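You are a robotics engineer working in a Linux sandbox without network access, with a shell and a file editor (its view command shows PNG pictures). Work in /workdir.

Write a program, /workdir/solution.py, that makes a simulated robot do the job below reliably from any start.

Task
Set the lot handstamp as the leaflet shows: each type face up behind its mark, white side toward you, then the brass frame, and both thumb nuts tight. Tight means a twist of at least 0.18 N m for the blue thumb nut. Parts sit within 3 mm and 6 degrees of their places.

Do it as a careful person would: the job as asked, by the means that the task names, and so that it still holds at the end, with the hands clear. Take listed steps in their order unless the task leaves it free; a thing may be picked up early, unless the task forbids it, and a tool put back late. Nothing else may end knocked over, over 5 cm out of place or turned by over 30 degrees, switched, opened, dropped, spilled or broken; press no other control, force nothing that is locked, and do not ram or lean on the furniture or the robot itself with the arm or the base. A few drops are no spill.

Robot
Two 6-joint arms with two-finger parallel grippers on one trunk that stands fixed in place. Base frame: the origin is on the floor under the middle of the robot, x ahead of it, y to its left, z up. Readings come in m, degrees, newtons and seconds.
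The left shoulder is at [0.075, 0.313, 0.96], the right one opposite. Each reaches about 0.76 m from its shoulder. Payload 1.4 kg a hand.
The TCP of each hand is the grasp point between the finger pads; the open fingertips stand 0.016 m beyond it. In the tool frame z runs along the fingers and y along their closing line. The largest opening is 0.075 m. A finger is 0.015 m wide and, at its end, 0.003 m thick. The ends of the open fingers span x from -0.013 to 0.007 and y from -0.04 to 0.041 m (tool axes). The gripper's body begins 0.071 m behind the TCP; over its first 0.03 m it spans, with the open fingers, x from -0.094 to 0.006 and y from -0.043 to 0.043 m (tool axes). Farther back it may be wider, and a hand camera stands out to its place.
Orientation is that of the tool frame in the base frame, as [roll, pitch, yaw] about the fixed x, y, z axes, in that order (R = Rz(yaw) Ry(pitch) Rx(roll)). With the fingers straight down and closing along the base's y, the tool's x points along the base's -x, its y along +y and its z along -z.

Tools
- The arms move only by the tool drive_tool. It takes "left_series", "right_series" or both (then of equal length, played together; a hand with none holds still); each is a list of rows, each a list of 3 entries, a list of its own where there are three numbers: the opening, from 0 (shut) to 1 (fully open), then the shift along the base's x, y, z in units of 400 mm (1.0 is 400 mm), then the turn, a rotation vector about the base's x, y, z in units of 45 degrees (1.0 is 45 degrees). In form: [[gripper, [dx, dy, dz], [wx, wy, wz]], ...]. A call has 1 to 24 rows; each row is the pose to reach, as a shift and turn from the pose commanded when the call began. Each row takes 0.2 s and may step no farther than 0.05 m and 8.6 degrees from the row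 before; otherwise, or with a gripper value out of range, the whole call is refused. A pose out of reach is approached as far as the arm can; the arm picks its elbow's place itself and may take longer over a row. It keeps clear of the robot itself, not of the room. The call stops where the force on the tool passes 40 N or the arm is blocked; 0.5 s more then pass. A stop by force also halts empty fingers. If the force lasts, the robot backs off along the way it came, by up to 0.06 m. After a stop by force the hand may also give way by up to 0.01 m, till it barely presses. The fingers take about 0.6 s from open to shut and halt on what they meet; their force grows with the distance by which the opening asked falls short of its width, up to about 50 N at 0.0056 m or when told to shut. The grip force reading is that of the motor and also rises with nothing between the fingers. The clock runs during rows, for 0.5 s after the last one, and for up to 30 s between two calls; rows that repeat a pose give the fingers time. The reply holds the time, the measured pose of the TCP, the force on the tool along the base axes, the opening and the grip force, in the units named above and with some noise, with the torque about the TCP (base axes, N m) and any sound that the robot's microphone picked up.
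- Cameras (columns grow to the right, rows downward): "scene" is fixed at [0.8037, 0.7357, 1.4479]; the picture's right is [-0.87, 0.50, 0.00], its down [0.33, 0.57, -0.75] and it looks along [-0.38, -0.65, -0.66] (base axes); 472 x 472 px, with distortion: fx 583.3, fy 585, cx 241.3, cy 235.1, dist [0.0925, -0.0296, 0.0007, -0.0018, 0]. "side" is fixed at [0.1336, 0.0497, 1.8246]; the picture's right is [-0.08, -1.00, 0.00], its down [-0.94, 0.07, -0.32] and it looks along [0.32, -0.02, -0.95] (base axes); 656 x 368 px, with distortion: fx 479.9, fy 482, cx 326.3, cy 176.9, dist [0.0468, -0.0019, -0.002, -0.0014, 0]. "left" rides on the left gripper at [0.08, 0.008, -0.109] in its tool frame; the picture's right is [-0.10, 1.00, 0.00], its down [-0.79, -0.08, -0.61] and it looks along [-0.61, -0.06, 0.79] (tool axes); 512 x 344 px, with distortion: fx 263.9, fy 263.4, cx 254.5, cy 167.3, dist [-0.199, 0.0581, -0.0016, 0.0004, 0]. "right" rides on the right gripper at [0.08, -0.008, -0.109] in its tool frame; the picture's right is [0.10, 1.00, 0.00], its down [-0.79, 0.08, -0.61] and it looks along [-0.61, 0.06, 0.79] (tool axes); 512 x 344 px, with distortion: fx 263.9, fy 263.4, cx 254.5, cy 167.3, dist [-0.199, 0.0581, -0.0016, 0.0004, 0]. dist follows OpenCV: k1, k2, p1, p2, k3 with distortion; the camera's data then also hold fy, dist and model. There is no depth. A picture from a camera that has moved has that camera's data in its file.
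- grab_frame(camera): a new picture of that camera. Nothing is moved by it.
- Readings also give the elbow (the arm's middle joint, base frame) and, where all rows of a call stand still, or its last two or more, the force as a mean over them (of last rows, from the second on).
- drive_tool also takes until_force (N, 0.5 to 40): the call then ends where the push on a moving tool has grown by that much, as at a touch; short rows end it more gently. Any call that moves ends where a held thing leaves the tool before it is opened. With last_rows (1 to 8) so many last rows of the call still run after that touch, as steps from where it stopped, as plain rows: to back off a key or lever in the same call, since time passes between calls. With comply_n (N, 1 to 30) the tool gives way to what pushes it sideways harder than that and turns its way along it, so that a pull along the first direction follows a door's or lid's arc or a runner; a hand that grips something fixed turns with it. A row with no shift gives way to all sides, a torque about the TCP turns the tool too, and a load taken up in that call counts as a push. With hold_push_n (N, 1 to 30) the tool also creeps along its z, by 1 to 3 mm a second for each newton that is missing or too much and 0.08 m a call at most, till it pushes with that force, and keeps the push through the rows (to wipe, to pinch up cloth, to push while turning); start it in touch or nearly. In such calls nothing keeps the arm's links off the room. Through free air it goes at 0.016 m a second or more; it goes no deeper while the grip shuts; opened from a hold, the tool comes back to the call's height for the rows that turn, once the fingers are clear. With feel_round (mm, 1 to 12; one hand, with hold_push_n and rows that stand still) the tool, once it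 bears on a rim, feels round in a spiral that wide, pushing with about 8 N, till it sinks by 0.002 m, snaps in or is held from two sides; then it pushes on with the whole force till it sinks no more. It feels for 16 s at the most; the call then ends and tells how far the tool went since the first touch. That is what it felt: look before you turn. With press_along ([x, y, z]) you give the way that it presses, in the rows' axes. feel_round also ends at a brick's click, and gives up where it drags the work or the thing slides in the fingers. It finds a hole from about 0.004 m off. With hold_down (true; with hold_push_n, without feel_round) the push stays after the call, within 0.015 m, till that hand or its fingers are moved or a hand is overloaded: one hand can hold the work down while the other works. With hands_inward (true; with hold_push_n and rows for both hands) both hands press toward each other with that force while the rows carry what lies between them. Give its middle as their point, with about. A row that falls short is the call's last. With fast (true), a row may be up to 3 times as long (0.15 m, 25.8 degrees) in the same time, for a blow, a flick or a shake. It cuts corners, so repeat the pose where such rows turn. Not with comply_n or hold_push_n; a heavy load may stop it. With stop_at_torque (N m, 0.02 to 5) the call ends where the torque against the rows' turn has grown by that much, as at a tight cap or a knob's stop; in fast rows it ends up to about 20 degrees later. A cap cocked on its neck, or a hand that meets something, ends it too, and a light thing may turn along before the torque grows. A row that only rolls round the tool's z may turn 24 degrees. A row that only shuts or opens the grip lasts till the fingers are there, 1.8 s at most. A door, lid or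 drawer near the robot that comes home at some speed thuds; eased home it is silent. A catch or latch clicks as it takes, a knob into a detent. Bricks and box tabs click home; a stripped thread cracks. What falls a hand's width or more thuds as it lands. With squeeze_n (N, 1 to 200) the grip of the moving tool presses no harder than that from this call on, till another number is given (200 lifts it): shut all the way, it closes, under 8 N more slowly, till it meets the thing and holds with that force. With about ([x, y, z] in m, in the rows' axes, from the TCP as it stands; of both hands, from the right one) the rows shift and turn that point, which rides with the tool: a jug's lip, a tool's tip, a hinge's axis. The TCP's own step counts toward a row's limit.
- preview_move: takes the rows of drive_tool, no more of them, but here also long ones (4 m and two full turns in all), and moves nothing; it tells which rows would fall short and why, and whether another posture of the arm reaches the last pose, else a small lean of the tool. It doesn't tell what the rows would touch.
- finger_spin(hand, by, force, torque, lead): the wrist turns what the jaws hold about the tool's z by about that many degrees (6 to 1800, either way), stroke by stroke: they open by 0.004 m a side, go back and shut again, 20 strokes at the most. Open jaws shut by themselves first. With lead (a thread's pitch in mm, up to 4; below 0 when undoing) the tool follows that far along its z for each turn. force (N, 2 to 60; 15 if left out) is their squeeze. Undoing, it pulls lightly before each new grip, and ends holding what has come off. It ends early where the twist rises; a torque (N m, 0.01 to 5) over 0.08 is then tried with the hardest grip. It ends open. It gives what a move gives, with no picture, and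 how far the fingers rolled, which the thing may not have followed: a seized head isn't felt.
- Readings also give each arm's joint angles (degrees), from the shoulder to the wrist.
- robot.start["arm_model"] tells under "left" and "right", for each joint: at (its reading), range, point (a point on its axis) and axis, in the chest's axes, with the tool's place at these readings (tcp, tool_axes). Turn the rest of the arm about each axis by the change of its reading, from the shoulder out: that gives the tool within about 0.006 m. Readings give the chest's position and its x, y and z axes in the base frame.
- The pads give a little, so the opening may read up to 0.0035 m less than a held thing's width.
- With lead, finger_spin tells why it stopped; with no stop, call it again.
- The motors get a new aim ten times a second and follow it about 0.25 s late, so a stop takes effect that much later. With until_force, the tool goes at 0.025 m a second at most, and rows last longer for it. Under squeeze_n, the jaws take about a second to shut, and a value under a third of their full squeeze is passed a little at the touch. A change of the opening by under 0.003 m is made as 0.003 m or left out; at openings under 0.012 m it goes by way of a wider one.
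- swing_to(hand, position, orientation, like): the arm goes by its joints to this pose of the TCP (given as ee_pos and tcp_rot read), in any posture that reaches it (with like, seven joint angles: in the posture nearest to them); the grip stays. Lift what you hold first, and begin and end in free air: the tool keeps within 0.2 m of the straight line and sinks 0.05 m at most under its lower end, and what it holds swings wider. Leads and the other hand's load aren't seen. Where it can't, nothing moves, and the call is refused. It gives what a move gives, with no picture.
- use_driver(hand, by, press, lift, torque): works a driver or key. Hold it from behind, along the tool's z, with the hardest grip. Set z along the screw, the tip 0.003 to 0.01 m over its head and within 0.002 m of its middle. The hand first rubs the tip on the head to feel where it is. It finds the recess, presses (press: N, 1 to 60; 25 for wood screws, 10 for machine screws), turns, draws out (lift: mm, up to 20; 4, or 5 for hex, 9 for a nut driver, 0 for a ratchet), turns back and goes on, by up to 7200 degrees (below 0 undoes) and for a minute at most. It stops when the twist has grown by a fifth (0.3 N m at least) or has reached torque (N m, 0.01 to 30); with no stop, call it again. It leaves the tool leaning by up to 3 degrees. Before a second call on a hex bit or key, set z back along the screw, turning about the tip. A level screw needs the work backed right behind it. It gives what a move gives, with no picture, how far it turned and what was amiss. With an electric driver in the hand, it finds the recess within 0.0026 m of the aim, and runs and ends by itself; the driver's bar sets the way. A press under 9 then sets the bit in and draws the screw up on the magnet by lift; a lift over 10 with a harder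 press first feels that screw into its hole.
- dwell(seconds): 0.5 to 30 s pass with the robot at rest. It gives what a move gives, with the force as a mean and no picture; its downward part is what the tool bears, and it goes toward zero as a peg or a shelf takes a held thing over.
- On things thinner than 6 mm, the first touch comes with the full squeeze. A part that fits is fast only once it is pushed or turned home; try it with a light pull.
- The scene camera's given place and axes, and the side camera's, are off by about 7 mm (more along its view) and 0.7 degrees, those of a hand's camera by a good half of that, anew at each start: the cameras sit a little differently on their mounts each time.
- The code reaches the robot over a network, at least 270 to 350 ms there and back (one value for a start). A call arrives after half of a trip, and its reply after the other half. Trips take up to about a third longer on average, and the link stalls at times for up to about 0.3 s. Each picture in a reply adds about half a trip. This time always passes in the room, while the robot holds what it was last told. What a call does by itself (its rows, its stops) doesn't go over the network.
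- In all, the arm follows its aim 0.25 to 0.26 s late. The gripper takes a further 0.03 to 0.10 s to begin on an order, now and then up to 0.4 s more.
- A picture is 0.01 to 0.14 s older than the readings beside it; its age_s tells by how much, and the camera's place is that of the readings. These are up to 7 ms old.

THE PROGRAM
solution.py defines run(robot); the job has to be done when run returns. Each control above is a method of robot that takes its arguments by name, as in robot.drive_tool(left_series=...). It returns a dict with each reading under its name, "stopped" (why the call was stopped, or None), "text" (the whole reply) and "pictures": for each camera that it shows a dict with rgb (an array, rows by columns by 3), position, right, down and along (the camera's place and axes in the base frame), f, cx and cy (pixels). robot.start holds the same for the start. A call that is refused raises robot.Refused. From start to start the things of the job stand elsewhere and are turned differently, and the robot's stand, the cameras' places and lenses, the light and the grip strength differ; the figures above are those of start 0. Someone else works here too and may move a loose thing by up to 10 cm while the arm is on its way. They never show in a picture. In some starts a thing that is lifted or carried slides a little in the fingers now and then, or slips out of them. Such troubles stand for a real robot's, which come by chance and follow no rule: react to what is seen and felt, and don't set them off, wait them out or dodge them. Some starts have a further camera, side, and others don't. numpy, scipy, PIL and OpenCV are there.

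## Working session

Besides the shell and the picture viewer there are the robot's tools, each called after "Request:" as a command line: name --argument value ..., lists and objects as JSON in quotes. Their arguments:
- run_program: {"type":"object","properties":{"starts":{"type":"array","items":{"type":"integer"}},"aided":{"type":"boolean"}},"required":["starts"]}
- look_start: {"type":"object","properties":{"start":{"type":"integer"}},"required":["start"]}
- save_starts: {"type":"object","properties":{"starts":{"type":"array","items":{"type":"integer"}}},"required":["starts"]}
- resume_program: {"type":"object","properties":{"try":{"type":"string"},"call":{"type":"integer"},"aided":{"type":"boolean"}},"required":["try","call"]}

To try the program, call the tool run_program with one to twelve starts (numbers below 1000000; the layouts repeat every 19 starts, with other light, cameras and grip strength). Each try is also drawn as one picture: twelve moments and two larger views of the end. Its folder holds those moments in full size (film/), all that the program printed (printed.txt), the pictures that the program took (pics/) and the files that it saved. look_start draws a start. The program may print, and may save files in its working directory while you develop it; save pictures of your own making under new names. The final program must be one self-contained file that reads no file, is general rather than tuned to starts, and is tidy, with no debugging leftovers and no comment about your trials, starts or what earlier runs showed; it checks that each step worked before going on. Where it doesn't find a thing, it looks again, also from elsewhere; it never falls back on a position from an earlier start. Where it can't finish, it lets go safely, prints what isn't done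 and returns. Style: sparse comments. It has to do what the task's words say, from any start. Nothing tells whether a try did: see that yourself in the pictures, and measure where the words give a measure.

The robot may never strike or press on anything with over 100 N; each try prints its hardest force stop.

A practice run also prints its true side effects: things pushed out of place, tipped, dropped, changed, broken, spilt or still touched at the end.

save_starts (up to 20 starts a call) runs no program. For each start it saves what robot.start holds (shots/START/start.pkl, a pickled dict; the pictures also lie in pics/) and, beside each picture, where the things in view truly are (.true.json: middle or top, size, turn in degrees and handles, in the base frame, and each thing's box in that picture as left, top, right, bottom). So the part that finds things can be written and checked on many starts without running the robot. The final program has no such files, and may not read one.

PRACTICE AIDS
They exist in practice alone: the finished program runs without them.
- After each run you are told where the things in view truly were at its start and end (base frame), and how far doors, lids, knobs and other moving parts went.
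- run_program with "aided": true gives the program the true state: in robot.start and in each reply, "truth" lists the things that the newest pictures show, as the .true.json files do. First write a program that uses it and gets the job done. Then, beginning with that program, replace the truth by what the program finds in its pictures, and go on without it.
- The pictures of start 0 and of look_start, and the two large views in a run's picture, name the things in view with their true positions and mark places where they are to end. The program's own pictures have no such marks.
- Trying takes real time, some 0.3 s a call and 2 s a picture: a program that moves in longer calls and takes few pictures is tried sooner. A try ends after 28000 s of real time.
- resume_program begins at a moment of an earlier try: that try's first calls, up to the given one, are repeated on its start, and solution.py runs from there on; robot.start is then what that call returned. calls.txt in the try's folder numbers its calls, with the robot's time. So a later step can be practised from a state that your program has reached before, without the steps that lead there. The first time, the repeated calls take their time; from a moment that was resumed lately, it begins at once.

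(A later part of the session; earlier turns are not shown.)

```bash
cd /workdir && cat src/d_arm.py src/e_plan.py
```

```text
# -------------------------------------------------------------------- arms

JOINTS = [0, 1, 3, 4, 5, 6]
PLAY = np.array([0.45, 1.55, 1.1, 0.9, 0.7, 0.7]) * DEG
BACKLASH = 0.14 * DEG
STIFFNESS = np.array([80, 80, 80, 10, 10, 10]) * 1000.0
TREMBLE = PLAY * (1, 1, -1, 1, 1, 1)
DOWN = np.diag([-1.0, 1.0, -1.0])
FULL_OPENING = 75.0
WRIST = np.array([-44.0, 0, -166])


class Arm:
    """One arm with its camera. Its joint offsets and its place are learnt from what it sees."""

    def __init__(self, robot, side):
        self.robot, self.side = robot, side
        self.mirror = 1 if side == 'left' else -1
        model = robot.start['arm_model'][side]
        chest = np.array(robot.start['chest position'])
        self.zero = np.radians(model['at'])[JOINTS]
        self.limits = np.radians(model['range'])[JOINTS].T
        self.pivots = (np.array(model['point'])[JOINTS] + chest) * 1000
        self.axes = unit(np.array(model['axis'])[JOINTS])
        self.zero_pose = pose((np.array(model['tcp']) + chest) * 1000,
                              Rotation.from_matrix(np.transpose(model['tool_axes'])).as_matrix())
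        self.base = pose()
        self.errors = np.zeros((3, 6))
        self.doubt = np.diag(np.r_[30, 30, 30, DEG * np.r_[0.4, 0.4, 2, 1, 1.2, 1.2, 4, 3, 3, 0, 3, 3, 3, 0, 0],
                                   np.full(6, BACKLASH)] ** 2)
        self.reading = self.zero
        self.held = self.grip = self.anchor = self.way = self.tint = None
        self.read(robot.start)
        self.aim, self.sag, self.burden = self.reading.copy(), np.zeros(6), 0
        self.asked = self.opening
        self.mount = self.told_mount = inv(self.forward(self.reading)[0]) @ camera_pose(robot.start['pictures'][side])

    def forward(self, q):
        """Tool poses in the base frame and their Jacobians."""
        shape = q.shape[:-1]
        R, t, pivots, axes = np.broadcast_to(np.eye(3), shape + (3, 3)), np.zeros(shape + (3,)), [], []
        for i, (pivot, axis) in enumerate(zip(self.pivots, self.axes)):
            pivots.append(R @ pivot + t)
            axes.append(R @ axis)
            K, angle = skew(axis), (q[..., i] - self.zero[i])[..., None, None]
            R = R @ (np.eye(3) + np.sin(angle) * K + (1 - np.cos(angle)) * (K @ K))
            t = pivots[-1] - R @ pivot
        T = np.zeros(shape + (4, 4))
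        T[..., :3, :3], T[..., :3, 3], T[..., 3, 3] = R, t, 1
        T = T @ self.zero_pose
        pivots, axes = np.stack(pivots, -2), np.stack(axes, -2)
        J = np.concatenate([np.cross(axes, T[..., None, :3, 3] - pivots), axes], -1)
        return T, np.swapaxes(J, -1, -2), pivots

    def inverse(self, goals, q):
        """Joint angles for tool poses in the base frame, and how far they miss."""
        q = np.broadcast_to(q, goals.shape[:-2] + (6,)).copy()
        scale = np.array([1, 1, 1, 200, 200, 200])
        for _ in range(30):
            T, J, _ = self.forward(q)
            miss, J = gap(goals, T) * scale, J * scale[:, None]
            if np.abs(miss).max() < 0.01:
                break
            Jt = np.swapaxes(J, -1, -2)
            step = solve(Jt @ J + 20 * np.eye(6), Jt @ miss[..., None])[..., 0]
            q = np.clip(q + step / np.maximum(np.abs(step).max(-1, keepdims=True) / 0.5, 1), *self.limits)
        return q, norm(miss, axis=-1)

    def joints_for(self, goals):
        """True joint angles for tool poses in the work frame, and the room left to the arm's limits in mm."""
        goals = inv(self.base) @ goals
        q = np.tile(np.array([0, 30, 95, 45, 90, 0]) * DEG, goals.shape[:-2] + (1,))
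        out = carried(goals, WRIST[None])[..., 0, :] - self.pivots[0]
        heading = np.arctan2(out[..., 1], out[..., 0])
        facing = np.arctan2(-goals[..., 1, 0], -goals[..., 0, 0])
        q[..., 0] = -self.mirror * heading
        q[..., 5] = np.clip(self.mirror * ((facing - heading + np.pi) % (2 * np.pi) - np.pi), -2, 2)
        q, miss = self.inverse(goals, q)
        pivots = self.forward(q)[2]
        links = norm(np.diff(pivots[..., 1:4, :], axis=-2), axis=-1).sum(-1)
        stretch = links - norm(pivots[..., 3, :] - pivots[..., 1, :], axis=-1)
        readings = q - self.error(q)
        to_limit = np.minimum(readings - self.limits[0], self.limits[1] - readings).min(-1)
        return q, np.where(miss < 0.5, np.minimum(stretch, 3 * to_limit / DEG), -miss)

    def motor_rims(self, tool):
        """Points round the wrist motor, which stands out from the hand on the side away from the shoulder."""
        wrist = carried(tool, WRIST[None])[0]
        out = unit(np.cross(tool[:3, 2], np.cross(Z, wrist - carried(self.base, self.pivots[:1])[0])))
        angles = np.arange(12)[:, None] * 30 * DEG
        rim = 33 * (np.cos(angles) * tool[:3, 2] + np.sin(angles) * np.cross(out, tool[:3, 2]))
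        return np.vstack([wrist + far * out + rim for far in (45, 65, 85, 103)])

    def tools_at(self, q):
        return self.base @ self.forward(q)[0]

    def weight_arms(self, q):
        """The lever of the hand's weight about each joint, in m."""
        return -self.forward(q)[1][..., 2, :] / 1000

    def error(self, q):
        """How far the true joint angles lie beyond their readings."""
        offsets, flex, slack = self.errors
        return offsets + flex * self.weight_arms(q) + slack

    @property
    def joints(self):
        return self.reading + self.error(self.reading + self.errors[0])

    @property
    def tool(self):
        return self.tools_at(self.joints)

    def read(self, reply):
        self.reply = reply
        T = pose(np.array(reply[self.side + '_ee_pos']) * 1000,
                 Rotation.from_euler('xyz', reply[self.side + '_tcp_rot'], degrees=True).as_matrix())
        reading = self.inverse(T, np.radians(reply[self.side + '_joint angles'])[JOINTS])[0]
        moved, self.reading = np.abs(reading - self.reading), reading
        self.opening = reply[self.side + '_opening'] * 1000
        kept = np.r_[np.ones(18), np.exp(-moved / (0.5 * DEG))]
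        self.errors[2] *= kept[18:]
        self.doubt = self.doubt * np.outer(kept, kept) + np.diag(
            np.r_[np.zeros(6), 1e-5 * (moved.mean() + 2 * moved), np.zeros(6), (1 - kept[18:] ** 2) * BACKLASH ** 2])
        self.carry()
        return reply

    def carry(self):
        if self.held:
            self.held.T = self.tool @ self.grip

    def sensitivity(self):
        """How the camera's pose changes with what is learnt."""
        T, J, _ = self.forward(self.joints)
        tool = self.base @ T
        camera = tool @ self.mount
        J = lever(camera[:3, 3] - tool[:3, 3]) @ np.kron(np.eye(2), self.base[:3, :3]) @ J
        return np.hstack([lever(camera[:3, 3]), J, J * self.weight_arms(self.joints), J])

    def camera_doubt(self):
        H = self.sensitivity()
        return H @ self.doubt @ H.T + spread(0.15, 0.05)

    def distrust(self):
        self.doubt[6:12, 6:12] += DEG ** 2 * np.eye(6)

    def learn(self, camera, doubt):
        H, before = self.sensitivity(), self.camera_doubt()
        gain = self.doubt @ H.T @ inv(before)
        for _ in range(2):
            step = gain @ gap(camera, self.tool @ self.mount)
            self.base = pose(step[:3], turn(step[3:6])) @ self.base
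            self.errors += step[6:].reshape(3, 6)
        self.doubt = self.doubt - gain @ (before - doubt) @ gain.T

    def picture(self):
        """A picture taken at rest."""
        for _ in range(4):
            picture = self.robot.grab_frame(camera=self.side)['pictures'][self.side]
            if norm(gap(camera_pose(picture) @ inv(self.told_mount), self.forward(self.reading)[0])[:3]) < 2.2:
                break
            self.read(self.robot.dwell(seconds=0.5))
        view = View(picture, self.tool @ self.mount)
        view.hide_hand(self.tool, self.opening)
        return view

    def send(self, aims, openings, may_stop=False, **options):
        """Drives through these joint aims, and tells whether it got to their end."""
        openings = np.broadcast_to(openings, len(aims))
        for first in range(0, len(aims), 24):
            steps = gap(self.forward(aims[first:first + 24])[0], self.forward(self.aim)[0])
            rows = [[float(np.clip(o / FULL_OPENING, 0, 1)), (s[:3] / 400).tolist(), (s[3:] / DEG / 45).tolist()]
                    for s, o in zip(steps, openings[first:])]
            self.read(self.robot.drive_tool(**{self.side + '_series': rows}, **options))
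            self.aim, self.asked = aims[first:first + 24][-1], openings[first:first + 24][-1]
            stopped = self.reply['stopped'] or 'out of reach' in self.reply['text'] and 'a pose was out of reach'
            if stopped:
                self.aim_anew()
                if not may_stop:
                    raise Trouble(stopped)
                return False
            if self.held and not may_stop and self.opening < self.way.width - 6:
                raise Trouble('the %s has slipped out of the fingers' % self.held.name)
        return True

    def aim_anew(self):
        """Sets the commanded pose, which a stop leaves unknown, to where the arm is."""
        self.aim = self.reading + self.bias(self.reading)
        T = self.forward(self.aim)[0]
        with contextlib.suppress(self.robot.Refused):
            self.read(self.robot.swing_to(hand=self.side, position=(T[:3, 3] / 1000).tolist(),
                                          orientation=Rotation.from_matrix(T[:3, :3]).as_euler('xyz', True).tolist(),
                                          like=np.insert(self.aim / DEG, 2, 0).tolist()))

    def follow(self, path, opening=None, **options):
        """Follows true joint angles, leading each joint by the lag of its friction."""
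        path = path - self.error(path)
        lead = np.clip(self.aim - self.reading - self.bias(self.reading), -PLAY / 2, PLAY / 2)
        aims, last = [], self.reading
        for q in path:
            share = np.clip(np.abs(q - last) / (0.15 * DEG), 0, 1)
            lead = lead + share * (np.sign(q - last) * PLAY / 2 - lead)
            aims.append(q + lead)
            last = q
        aims = self.in_rows(np.array(aims) + self.bias(path))
        return self.send(aims, self.asked if opening is None else opening, **options)

    def bias(self, q, force=(0, 0, 0)):
        """How far the aims must lie beyond these joint angles to bear the load and push with a force."""
        force = (np.asarray(force, float) + Z * self.burden) @ self.base[:3, :3]
        return self.sag + (force[..., None, :] @ self.forward(q)[1][..., :3, :])[..., 0, :] / STIFFNESS

    def unload(self):
        """Leaves the weight of the held thing to what it rests on."""
        aim = self.aim - self.bias(self.reading)
        self.burden = 0
        self.send(np.linspace(self.aim, aim + self.sag, 5)[1:], self.asked)

    def tremble(self, tools, forces=(0, 0, 0), strength=1.0, fade=8):
        """Goes through tool poses, one to a row, with a tremor that frees the joints of their friction."""
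        forces = np.broadcast_to(forces, (len(tools), 3))
        rows = np.minimum(np.arange(len(tools) + fade + 1), len(tools) - 1)
        q = self.inverse(inv(self.base) @ np.array(tools), self.joints)[0]
        aims = (q - self.error(q) + self.bias(q, forces))[rows]
        sizes = np.r_[np.full(len(tools), strength), np.linspace(strength, 0.55, fade), 0]
        return self.send(aims + (sizes * (-1) ** np.arange(len(rows)))[:, None] * TREMBLE, self.asked)

    def poise(self, goal, within=0.6, tries=4):
        """Brings the tool to rest at a pose in free air, as closely as the readings can tell."""
        for _ in range(tries):
            self.tremble([goal] * 2, strength=1.3)
            miss = gap(goal, self.tool)
            self.sag += 0.5 * (self.inverse(inv(self.base) @ goal, self.joints)[0] - self.joints)
            self.sag = np.clip(self.sag, -DEG, DEG)
            if norm(miss[:3] * (1, 1, 0.5)) < within:
                break
        return miss

    def in_rows(self, aims):
        rows = [self.aim]
        for aim in aims:
            fine = self.forward(np.linspace(rows[-1], aim, 9))[0]
            steps = gap(fine[1:], fine[:-1])
            n = 8 * max(norm(steps[:, :3], axis=1).max() / 45, norm(steps[:, 3:], axis=1).max() / (8 * DEG))
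            rows += list(np.linspace(rows[-1], aim, int(n) + 2)[1:])
        return np.array(rows[1:])

    def way_along(self, path):
        """The way from the first joint angles to each, in mm; turns and swings of the joints count too."""
        tools = self.forward(path)[0]
        steps = gap(tools[1:], tools[:-1])
        sizes = norm(steps[:, :3], axis=1), 250 * norm(steps[:, 3:], axis=1), 380 * np.abs(np.diff(path, axis=0))[:, :4].max(1)
        return np.r_[0, np.cumsum(np.max(sizes, 0) + 1e-6)]

    def line(self, start, goal, pace, ease=True):
        """True joint angles along a straight move, about `pace` mm to a row."""
        step = gap(goal, start)
        n = int(self.way_along(self.inverse(inv(self.base) @ np.array([start, goal]), self.joints)[0])[1] / pace) + 1 + ease
        shares = np.arange(1, n + 1) / n
        if ease:
            shares = np.sin(shares * np.pi / 2)
        return self.inverse(inv(self.base) @ np.array([nudged(start, step * s) for s in shares]), self.joints)[0]

    def paced(self, knots, pace=32):
        """True joint angles along a way through some knots, slow at both ends."""
        fine = np.vstack([np.linspace(a, b, 12, endpoint=False) for a, b in zip(knots, knots[1:])] + [knots[-1:]])
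        way = self.way_along(fine)
        ends = np.minimum([0.3 * pace, 0.15 * pace, 0.7 * pace], way[-1] * np.array([0.25, 0.1, 0.3]))
        middle = way[-1] - ends[0] - ends[2]
        stops = np.r_[ends[0] + np.linspace(0, middle, int(middle / pace) + 2), way[-1] - ends[1], way[-1]]
        return np.transpose([np.interp(stops, way, joint) for joint in fine.T])

    def slide(self, goal, pace=20, **options):
        return self.follow(self.line(self.tool, goal, pace), **options)

    def settle(self, goal, within, tries=3):
        """Repeats small moves till the readings put the tool at the goal."""
        for _ in range(tries):
            self.slide(goal)
            if np.all(np.abs(gap(goal, self.tool)[:3]) < within):
                break

    def aim_for(self, tool):
        q = self.joints_for(tool)[0]
        return q - self.error(q) + self.bias(q)

    def set_opening(self, opening, rows=2, **options):
        return self.send(np.tile(self.aim, (rows, 1)), opening, **options)


# ---------------------------------------------------------------- planning

def grip_pose(tip, yaw, tilt, lean=0):
    """The tool with the middle of its fingertips at `tip`, tilted about its closing line."""
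    R = turn(Y * -lean * DEG) @ turn(Z * yaw * DEG) @ turn(Y * -tilt * DEG) @ DOWN
    return pose(np.asarray(tip, float) - 16 * R[:, 2], R)


def nut_grip(yaw, tilt):
    return grip_pose(turn(Z * yaw * DEG) @ (4 * np.tan(tilt * DEG) - 3, 0, 3 + 0.06 * abs(tilt)), yaw, tilt)


class Grip:
    """A way to hold a thing: the tool in its frame, also as it is set down, its width and a cost."""

    def __init__(self, tool, width, cost, seats=True, down=None):
        self.tool, self.width, self.cost, self.seats = tool, width, cost, seats
        self.down = tool if down is None else down
        self.opening = width + (10 if width > 30 else 14)


@functools.cache
def grips_for(kind):
    grips = []
    if kind == 'type':
        for yaw in (0, 90, 180, -90):
            along, width = turn(Z * yaw * DEG) @ X, 16 if yaw % 180 else TYPE_WIDTH
            for tilt, off in itertools.product(range(-50, 51, 10), (-4, -2, 0, 2, 4)):
                tip = along * (off + 6 * np.tan(tilt * DEG)) + Z * (20.5 + 0.04 * abs(tilt))
                grips.append(Grip(grip_pose(tip, yaw, tilt), width, (tilt / 22) ** 2 + (off / 4) ** 2, width == 16))
            # A type that lies is held askew and rights itself the last bit as it is set down.
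            for tilt, side in itertools.product(range(45, 136, 5), (-1, 1)):
                tool = grip_pose(side * 0.5 * along + 21 * Z, yaw, side * tilt)
                tipped = pose(2.2 * Z, turn(np.cross(Z, along) * side * 13 * DEG))
                grips.append(Grip(tool, width, 9, False, tipped @ tool))
    elif kind == 'nut':
        for yaw, tilt in itertools.product(range(0, 360, 30), range(-40, 41, 10)):
            grips.append(Grip(nut_grip(yaw, tilt), 26, (tilt / 22) ** 2))
    else:
        # Far away the frame is only reached with the hand leaning across it.
        for yaw, tilt, lean in itertools.product((90, -90), range(-30, 31, 10), (0, 7, 10, 13, 16, 18, 20)):
            low = 2.5 + 0.05 * abs(tilt)
            tool = grip_pose(Z * (low - 0.22 * lean), yaw, tilt, lean)
            grips.append(Grip(tool, 40, (tilt / 22) ** 2 + lean / 3, lean == 0, grip_pose(Z * low, yaw, tilt)))
    return grips


def clearance(arm, obstacles, tools, opening, load=None):
    """Least distance between the obstacles and the hand, with what it carries, at each tool pose."""
    centres, radii = hand_balls(round(opening))
    if load is not None:
        centres, radii = np.vstack([centres, load]), np.r_[radii, np.zeros(len(load))]
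    least = []
    for T in tools:
        near = obstacles.around(T[:3, 3], 60 if load is None else 60 + np.ptp(load, axis=0).max() / 2)
        least.append(min((near.distance(carried(T, centres)) - radii).min(), near.distance(arm.motor_rims(T)).min() - 6))
    return np.array(least)


def reach_costs(arm, tools):
    """How near the arm's limits each tool pose lies; infinite where it can't be come down to."""
    cost = np.full(tools.shape[:-2], np.inf)
    downward = tools[..., 2, 2] < -0.6
    if downward.any():
        room = arm.joints_for(np.array([tools[downward], shifted(tools[downward], Z * 45)]))[1].min(0)
        cost[downward] = np.where(room > 6, (np.maximum(36 - room, 0) / 11) ** 2, np.inf)
    return cost


def room_cost(arm, obstacles, tool, grip, seating=False):
    """How tightly the hand fits at a tool pose; infinite where it doesn't."""
    openings, spare = ([grip.width - 1], 2) if seating else ([grip.width, grip.opening], 2.5)
    free = np.array([clearance(arm, obstacles, [tool], opening)[0] for opening in openings])
    return np.inf if free.min() < 0.2 * spare else 4 * np.mean(np.maximum(1 - free / spare / 1.5, 0) ** 2)
```

```bash
cd /workdir && cat src/f_bench.py
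```

```text
# ------------------------------------------------------------------- bench

class Bench:
    """The arms and all that is known of the things before them."""

    def __init__(self, robot):
        self.robot = robot
        self.rng = np.random.default_rng(0)
        self.arms = [Arm(robot, side) for side in ('left', 'right')]
        self.board, self.block = make_board(), make_block()
        self.bodies = [self.board, self.block, make_leaflet()]
        self.active = self.view = None
        self.found, self.last_seen = {}, {}
        self.whim = 0

    def loose(self):
        return [b for b in self.bodies if b.kind != 'fixed' and b.holder is None and not b.seated]

    def obstacles(self, *without):
        return Boxes([b for body in self.bodies if body.holder is None and body not in without
                      for b in body.solid.placed(body.T)])

    def whims(self, count, size=0):
        """Random costs, so that what has failed is next tried in another way."""
        return (size + self.whim) * self.rng.random(count)

    def forget(self, body):
        self.bodies.remove(body)
        self.last_seen[body.name] = body.middle

    # Moving

    def travel(self, arm, goal, opening=None):
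        """Goes to a tool pose by the shortest of a few ways that keeps clear of everything."""
        obstacles, start = self.obstacles(), arm.tool
        load = carried(arm.grip, arm.held.outline) if arm.held else None
        width = max(arm.opening, opening or 0)
        if arm.joints_for(goal)[1] < 2 or clearance(arm, obstacles, [goal], width, load)[0] < 0:
            raise Trouble('a pose is out of the %s hand\'s reach' % arm.side)
        best = -np.inf, None
        for level, back in itertools.product((0, 110, 150), (0, 40, 80, 130)):
            ends = [shifted(T, (-0.25 * rise, 0, rise)) for T in (start, goal) for rise in [max(level - T[2, 3], 0)]]
            vias = ends + [shifted(T, (-max(back + min(T[0, 3], 0), 0), 0, 0)) for T in ends]
            q, room = arm.joints_for(np.array([vias[0], vias[2], vias[3], vias[1], goal]))
            path = arm.paced(np.vstack([arm.joints, q[(room > 3) | (np.arange(5) == 4)]]))
            tools = arm.tools_at(path)
            needed = np.minimum.reduce([np.full(len(path), 14.0)] + [
                clearance(arm, obstacles, [T], width, load)[0] - 1.5 + 0.2 * norm(tools[:, :3, 3] - T[:3, 3], axis=1)
                for T in (start, goal)])
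            best = max(best, ((clearance(arm, obstacles, tools, width, load) - needed).min(), path), key=by_first)
            if best[0] >= 0:
                break
        if best[0] < -6:
            raise Trouble('no free way for the %s hand' % arm.side)
        arm.follow(best[1], opening)

    def park(self, arm):
        goal = arm.base @ pose((230, 480 * arm.mirror, 950), DOWN)
        if norm(gap(goal, arm.tool)[:3]) > 40:
            self.travel(arm, goal)

    def use(self, arm):
        if self.active is not arm:
            self.park(self.arms[1 - self.arms.index(arm)])
            self.active = arm

    def view_from(self, target, distance, arms=None, facing=None, whim=0, spare=15, opening=FULL_OPENING):
        """Brings a hand to where a point lies some way beyond its fingertips, in its camera's sight."""
        ways = np.array(list(itertools.product(range(-120, 121, 20), range(-20, 41, 15), (1, 1.35))))
        tools = np.array([grip_pose(target, yaw, tilt) @ pose(-Z * distance * far) for yaw, tilt, far in ways])
        yaws, tilts, fars = ways.T
        taste = (yaws / 60) ** 2 if facing is None else 12 * np.sin((yaws - facing) * DEG) ** 2
        taste = taste + ((tilts - 12) / 20) ** 2 + 6 * (fars - 1) + self.whims(len(ways), whim)
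        arms, obstacles = arms or self.arms, self.obstacles()
        costs = np.array([reach_costs(arm, tools) + taste + 1.5 * (arm is not self.active) for arm in arms])
        for k, i in zip(*np.unravel_index(np.argsort(costs, None)[:np.isfinite(costs).sum()], costs.shape)):
            eye = (tools[i] @ arms[k].mount)[:3, 3]
            if (clearance(arms[k], obstacles, tools[i:i + 1], opening)[0] > spare
                    and obstacles.cast(eye, unit(target - eye)[None])[0][0] > norm(target - eye) - 45):
                self.use(arms[k])
                self.travel(arms[k], tools[i], opening)
                return arms[k]
        raise Trouble('no place to look from')

    # Seeing

    def place_camera(self, view, doubt):
        """Moves a view's camera to where the things at rest fit best; gives the share of edges that do."""
        expected = view.T
        edges = Edges(view, self.bodies, 5, [body for body in self.bodies if body.holder is None])
        if len(edges) < 30:
            return 0

        def tried(start, reaches=(8, 5, 3, 2)):
            view.T = start
            return align(view, edges, expected, doubt, reaches), view.T

        best = tried(expected)
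        if best[0] < 0.7 or np.trace(doubt[:3, :3]) > 200:
            faces = np.array([carried(b.T, FACE * Z[None])[0] for b in self.bodies if b.kind == 'type'])
            view.T = expected
            best = max([best] + [tried(T) for T in camera_guesses(view, 2 * doubt, faces.reshape(-1, 3))], key=by_first)
        for k in range(60):
            if best[0] > 0.7 - 0.004 * k:
                break
            centre, size = (best[1], 0.1) if k % 2 else (expected, 1 + k / 10)
            start = nudged(centre, self.rng.multivariate_normal(np.zeros(6), size * doubt))
            best = max(best, tried(start, (12, 8, 5, 3, 2)), key=by_first)
        view.T = best[1]
        return best[0]

    def look(self, arm):
        """Takes a picture and updates the arm's calibration and the things in view."""
        view = self.view = arm.picture()
        expected, self.found = view.T, {}
        for _ in range(2):
            view.T, doubt = expected, arm.camera_doubt()
            self.share = self.place_camera(view, doubt)
            if self.share > 0.4:
                break
            arm.distrust()
        else:
            raise Unseen('the %s camera does not make out the board' % arm.side)
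        if arm.held:
            self.follow_held(arm)
        self.edges = Edges(view, self.bodies)
        camera_doubt, found = adjust(view, self.edges, expected, doubt, (5, 4, 3, 3, 2, 2))
        arm.learn(view.T, camera_doubt)
        for body, (T, body_doubt, count, share) in found.items():
            self.found[body] = count, share
            if count < 12 or share < 0.45 or body is self.board:
                continue
            if body.holder:
                arm.grip = arm.mount @ inv(view.T) @ T
            else:
                body.T, body.doubt = T, (body_doubt + body.doubt) / 2
                body.sure |= not body.standing_type and count > 25 and share > 0.6
        arm.carry()

    def fit_alone(self, body):
        """How well one body's edges can be fitted to the last picture, and its pose then."""
        edges = Edges(self.view, [b for b in self.bodies if b is not body] + [body], only=[body])
        if len(edges) < 12:
            return 0, body.T
        T, _, count, share = adjust(self.view, edges, self.view.T, spread(0.001, 0.001), (5, 4, 3, 2, 2))[1][body]
        return share * min(count / 25, 1), T

    def follow_held(self, arm):
        """Expects the held thing as it was taken, unless the last picture shows that it has slid."""
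        body, tool = arm.held, self.view.T @ inv(arm.mount)
        pads, taken = tool @ pose(10 * Z), tool @ arm.anchor

        def fitted(T, slack):
            A = lever(T[:3, 3] - pads[:3, 3]) @ np.kron(np.eye(2), pads[:3, :3])
            body.T, body.doubt = T, A @ spread((1.2 * slack, 0.3, 0.6 * slack), (0.5, 1.5 * slack, 0.5)) @ A.T
            return self.fit_alone(body)

        if fitted(taken, 1)[0] < 0.5 and self.obstacles().distance(carried(taken, body.outline)).min() > 4:
            slides = [pads @ pose((x, 0, z), turn(Y * a * DEG)) @ inv(pads) @ taken
                      for x, z, a in itertools.product((-4, 0, 4), (0, 4), (-10, 0, 10))]
            share, slid = max((fitted(T, 2) for T in slides), key=by_first)
            taken = slid if share > 0.75 else taken
        fitted(taken, 1)
        body.T = taken
        arm.anchor = arm.grip = inv(tool) @ taken

    def in_sight(self, points, body=None, farthest=330):
        """The share of some points that the last picture shows."""
        sight = points - self.view.place
        reach = self.obstacles(body).cast(self.view.place, unit(sight))[0]
        return np.mean(self.view.shows(points) & (norm(sight, axis=1) < np.minimum(reach + 4, farthest)))

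    def is_borne(self, points):
        """Whether a thing with this outline would rest on the board or beside it."""
        frames = [b for b in self.bodies if b.seated and b.kind == 'frame']
        ground = Boxes([b for body in [self.board, self.block] + frames for b in body.solid.placed(body.T)])
        tops = ground.tops(points - 5 * unit((points - points.mean(0)) * (1, 1, 0)))
        behind_leaflet = points[:, 0].mean() > 66 and points[:, 1].mean() > -80
        return abs(tops.max() - points[:, 2].min()) < 4 and points[:, 0].mean() < 250 and not behind_leaflet

    def covered_by(self, bodies):
        """The pixels of the last picture that some bodies or the hand cover."""
        mask = self.view.hidden.copy()
        for body in bodies:
            points = carried(body.T, body.outline)
            if self.view.shows(points, 0).any():
                cv2.fillConvexPoly(mask, cv2.convexHull(np.round(self.view.project(points)).astype(np.int32)), 1)
        return cv2.dilate(mask, np.ones((7, 7), np.uint8)) > 0

    def take_stock(self, arm, fallen_types=False):
        """Looks, forgets the parts that have left their places and adds those that are new."""
        self.look(arm)
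        paint, before = paints(self.view, arm.tint), list(self.bodies)
        for body in self.loose():
            if body.standing_type:
                continue
            support, covered = likeness(self.view, paint, body, body.T[None])
            count, share = self.found.get(body, (0, 1))
            shown = self.in_sight(carried(body.T, body.outline), body)
            if shown > 0.3 and (support[0] < 0.1 * covered[0] or count > 25 and share < 0.35):
                self.forget(body)
        self.read_types(paint)
        self.spot_parts(paint, 'nut', make_nut)
        self.spot_parts(paint, 'brass', make_frame)
        if fallen_types:
            self.spot_parts(paint, 'type', functools.partial(make_type, '?'))
        if any(body not in before for body in self.bodies):
            self.look(arm)

    def read_types(self, paint):
        view, red, top = self.view, paint[MATERIALS.index('red')] > 0.7, CORNERS * (7, 6, 0)

        def legible(place, farthest=320, flattest=0.55):
            sight = view.place - place
            return norm(sight) < farthest and unit(sight)[2] > flattest and view.shows(place + top).all()

        standing = [b for b in self.loose() if b.standing_type]
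        missing = [b for b in standing if legible(b.T[:3, 3] + FACE * Z, 300)
                   and self.in_sight(b.T[:3, 3] + FACE * Z + top, b) == 1 and self.found.get(b, (0, 0))[1] < 0.6]
        for pixel in patches(red & ~self.covered_by(b for b in self.bodies if b.seated or b.holder), 10):
            places = [view.on_level([pixel], level + FACE)[0] for level in LEVELS]
            faces = [Face(view, p) for p in places if legible(p) and self.is_borne(p + top - FACE * Z)]
            face = max(faces, key=lambda f: f.fit - abs(f.T[2, 3]) / 1000, default=None)
            if face is None or face.fit < 0.7:
                continue
            new, close = make_type(face.name[-1], face.T), legible(face.T[:3, 3] + FACE * Z, 260, 0.65)
            body = min(standing, key=lambda b: norm((b.T - face.T)[:2, 3]), default=None)
            away = norm((body.T - face.T)[:2, 3]) if body else np.inf
            if away < 11:
                missing = [b for b in missing if b is not body]
                lead = face.lead(body.name, body.T)
                if away < 3 and lead > -0.04 * body.sure or body.sure and not close:
                    body.sure |= close and lead > 0.04
                    continue
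                standing.remove(body)
                self.forget(body)
                new.visits = body.visits
            elif likeness(view, paint, new, new.T[None])[0][0] < 0 and self.fit_alone(new)[0] < 0.6:
                continue
            new.sure = close and face.lead(face.name, face.T) > 0.04
            for twin in self.loose():
                twin.sure &= twin.name != new.name
            self.bodies.append(new)
        for body in missing:
            self.forget(body)

    def spot_parts(self, paint, material, make):
        """Adds parts that lie flat, from patches of their colour that nothing known accounts for."""
        view, sample = self.view, make(pose())
        known = [b for b in self.bodies if b.kind == sample.kind or b.kind != 'fixed' and material == 'type']
        mask = (paint[MATERIALS.index(material)] > 0.3) & ~self.covered_by(known)
        size = np.ptp(sample.outline, axis=0).max()
        for pixel in patches(cv2.erode(mask.astype(np.uint8), np.ones((3, 3))), 60)[:5]:
            fits = []
            for level, attitude in itertools.product(LEVELS, sample.attitudes()):
                place = view.on_level([pixel], level + 7)[0] - 7 * Z
                seeds = [yawed(place, yaw) for yaw in range(0, 360, 15)]
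                seeds = [T for T in seeds if self.is_borne(carried(T @ attitude, sample.outline))]
                if seeds and norm(place - view.place) < 380:
                    sizes = np.array([3, size / 12, 0, 0, 0, 8 * DEG])
                    fits.append(fit_shape(view, paint, sample, seeds, attitude, sizes, self.rng))
            best = 0.5, None
            for _, purity, T in sorted(fits, key=by_first, reverse=True)[:4]:
                points = carried(T, sample.outline)
                if (purity > 0.4 and self.is_borne(points) and self.in_sight(points, farthest=400) > 0.5
                        and self.obstacles(self.board, self.block).distance(points).min() > -3):
                    best = max(best, self.fit_alone(make(T)), key=by_first)
            if best[1] is not None:
                self.bodies.append(make(best[1]))

    def find(self, name, near=np.zeros(3)):
        """The loose part of a name, or else a fallen type that may be it; looks for it as far as needed."""
        grid = np.array(list(itertools.product((-120, -10), range(-290, 291, 145), [15])) + [(120, -160, 15), (120, -290, 15)])
        last = self.last_seen.get(name)
        places = sorted(grid, key=lambda p: norm(p - (near if last is None else last)))
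        places = ([] if last is None else [np.r_[last[:2], 15]]) + places + places
        kin = name.split()[0]
        while True:
            parts = [b for b in self.loose() if b.name.startswith(kin)]
            parts.sort(key=lambda b: (b.name != name, norm(b.middle - near)))
            for body in parts:
                if body.sure and body.name in (name, UNREAD):
                    return body
            doubtful = [b for b in parts if not b.sure and b.visits < 3]
            try:
                if doubtful:
                    body = doubtful[0]
                    body.visits += 1
                    arm = self.view_from(body.middle, 110 if body.kind == 'frame' else 55, whim=4 * (body.visits - 1),
                                         facing=yaw_of(body.T) if body.standing_type else None)
                elif places:
                    arm = self.view_from(places.pop(0), 90, whim=4 * (len(places) < len(grid)))
                else:
                    break
                self.take_stock(arm, kin == 'type' and not (doubtful and doubtful[0].standing_type))
            except Trouble:
                continue
        raise Trouble('the %s was not found' % name)

    # Getting to know the place

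    def find_work(self):
        """Places the work frame roughly, from the red type faces in their racks."""
        pictures = self.robot.start['pictures']
        for attempt in range(4):
            finds = {name: find_board(View(p, camera_pose(p))) for name, p in pictures.items()}
            good = [T for name, (filled, T) in finds.items()
                    if filled >= 7 and (attempt or name not in ('left', 'right'))]
            if good:
                origin = nudged(good[0], np.mean([gap(T, good[0]) for T in good], 0))
                for arm in self.arms:
                    arm.base = inv(origin)
                return
            for arm in self.arms[:attempt]:
                arm.slide(grip_pose((300, (300 - 40 * attempt) * arm.mirror, 1020), -20 * arm.mirror, 0))
            pictures = {name: self.robot.grab_frame(camera=name)['pictures'][name] for name in pictures}
        raise Trouble('the stamp board was not found')

    def calibrate(self, arm, target):
        """Fits a hand's camera to its fingers, and the arm to the board."""
        mount = arm.mount
        for whim in (0, 3, 6, 9):
            self.view_from(target, 150, [arm], whim=whim, spare=40, opening=30)
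            shots = [(arm.picture(), arm.opening)]
            arm.set_opening(FULL_OPENING)
            score, arm.mount = fit_mount(shots + [(arm.picture(), arm.opening)], mount, arm.mirror, self.rng)
            if score > 0.45 - 0.04 * whim:
                with contextlib.suppress(Unseen):
                    self.look(arm)
                    arm.tint = board_tint(self.view, self.bodies)
                    return
        raise Trouble('the %s camera does not make out the board' % arm.side)

    def survey(self):
        self.find_work()
        self.bodies += [make_type('?', pose((*place, 0))) for place in RACK_PLACES]
        for arm in self.arms:
            rack = np.r_[RACK_PLACES[RACK_PLACES[:, 1] * arm.mirror > 0].mean(0), FACE]
            self.calibrate(arm, rack - 30 * arm.mirror * Y)
            self.take_stock(self.view_from(rack, 70, [arm]))
        self.find(FRAME, np.array([120, -200, 15]))
        for whim in (0, 3, 6):
            arm = self.view_from(BLOCK_TOP * Z, 60, whim=whim)
            self.look(arm)
            self.look(arm)
            if self.found.get(self.block, (0, 0))[1] > 0.7:
                self.block.print_edges = learn_marks(self.view, self.block)
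                return
        raise Trouble('the block was not made out')
```

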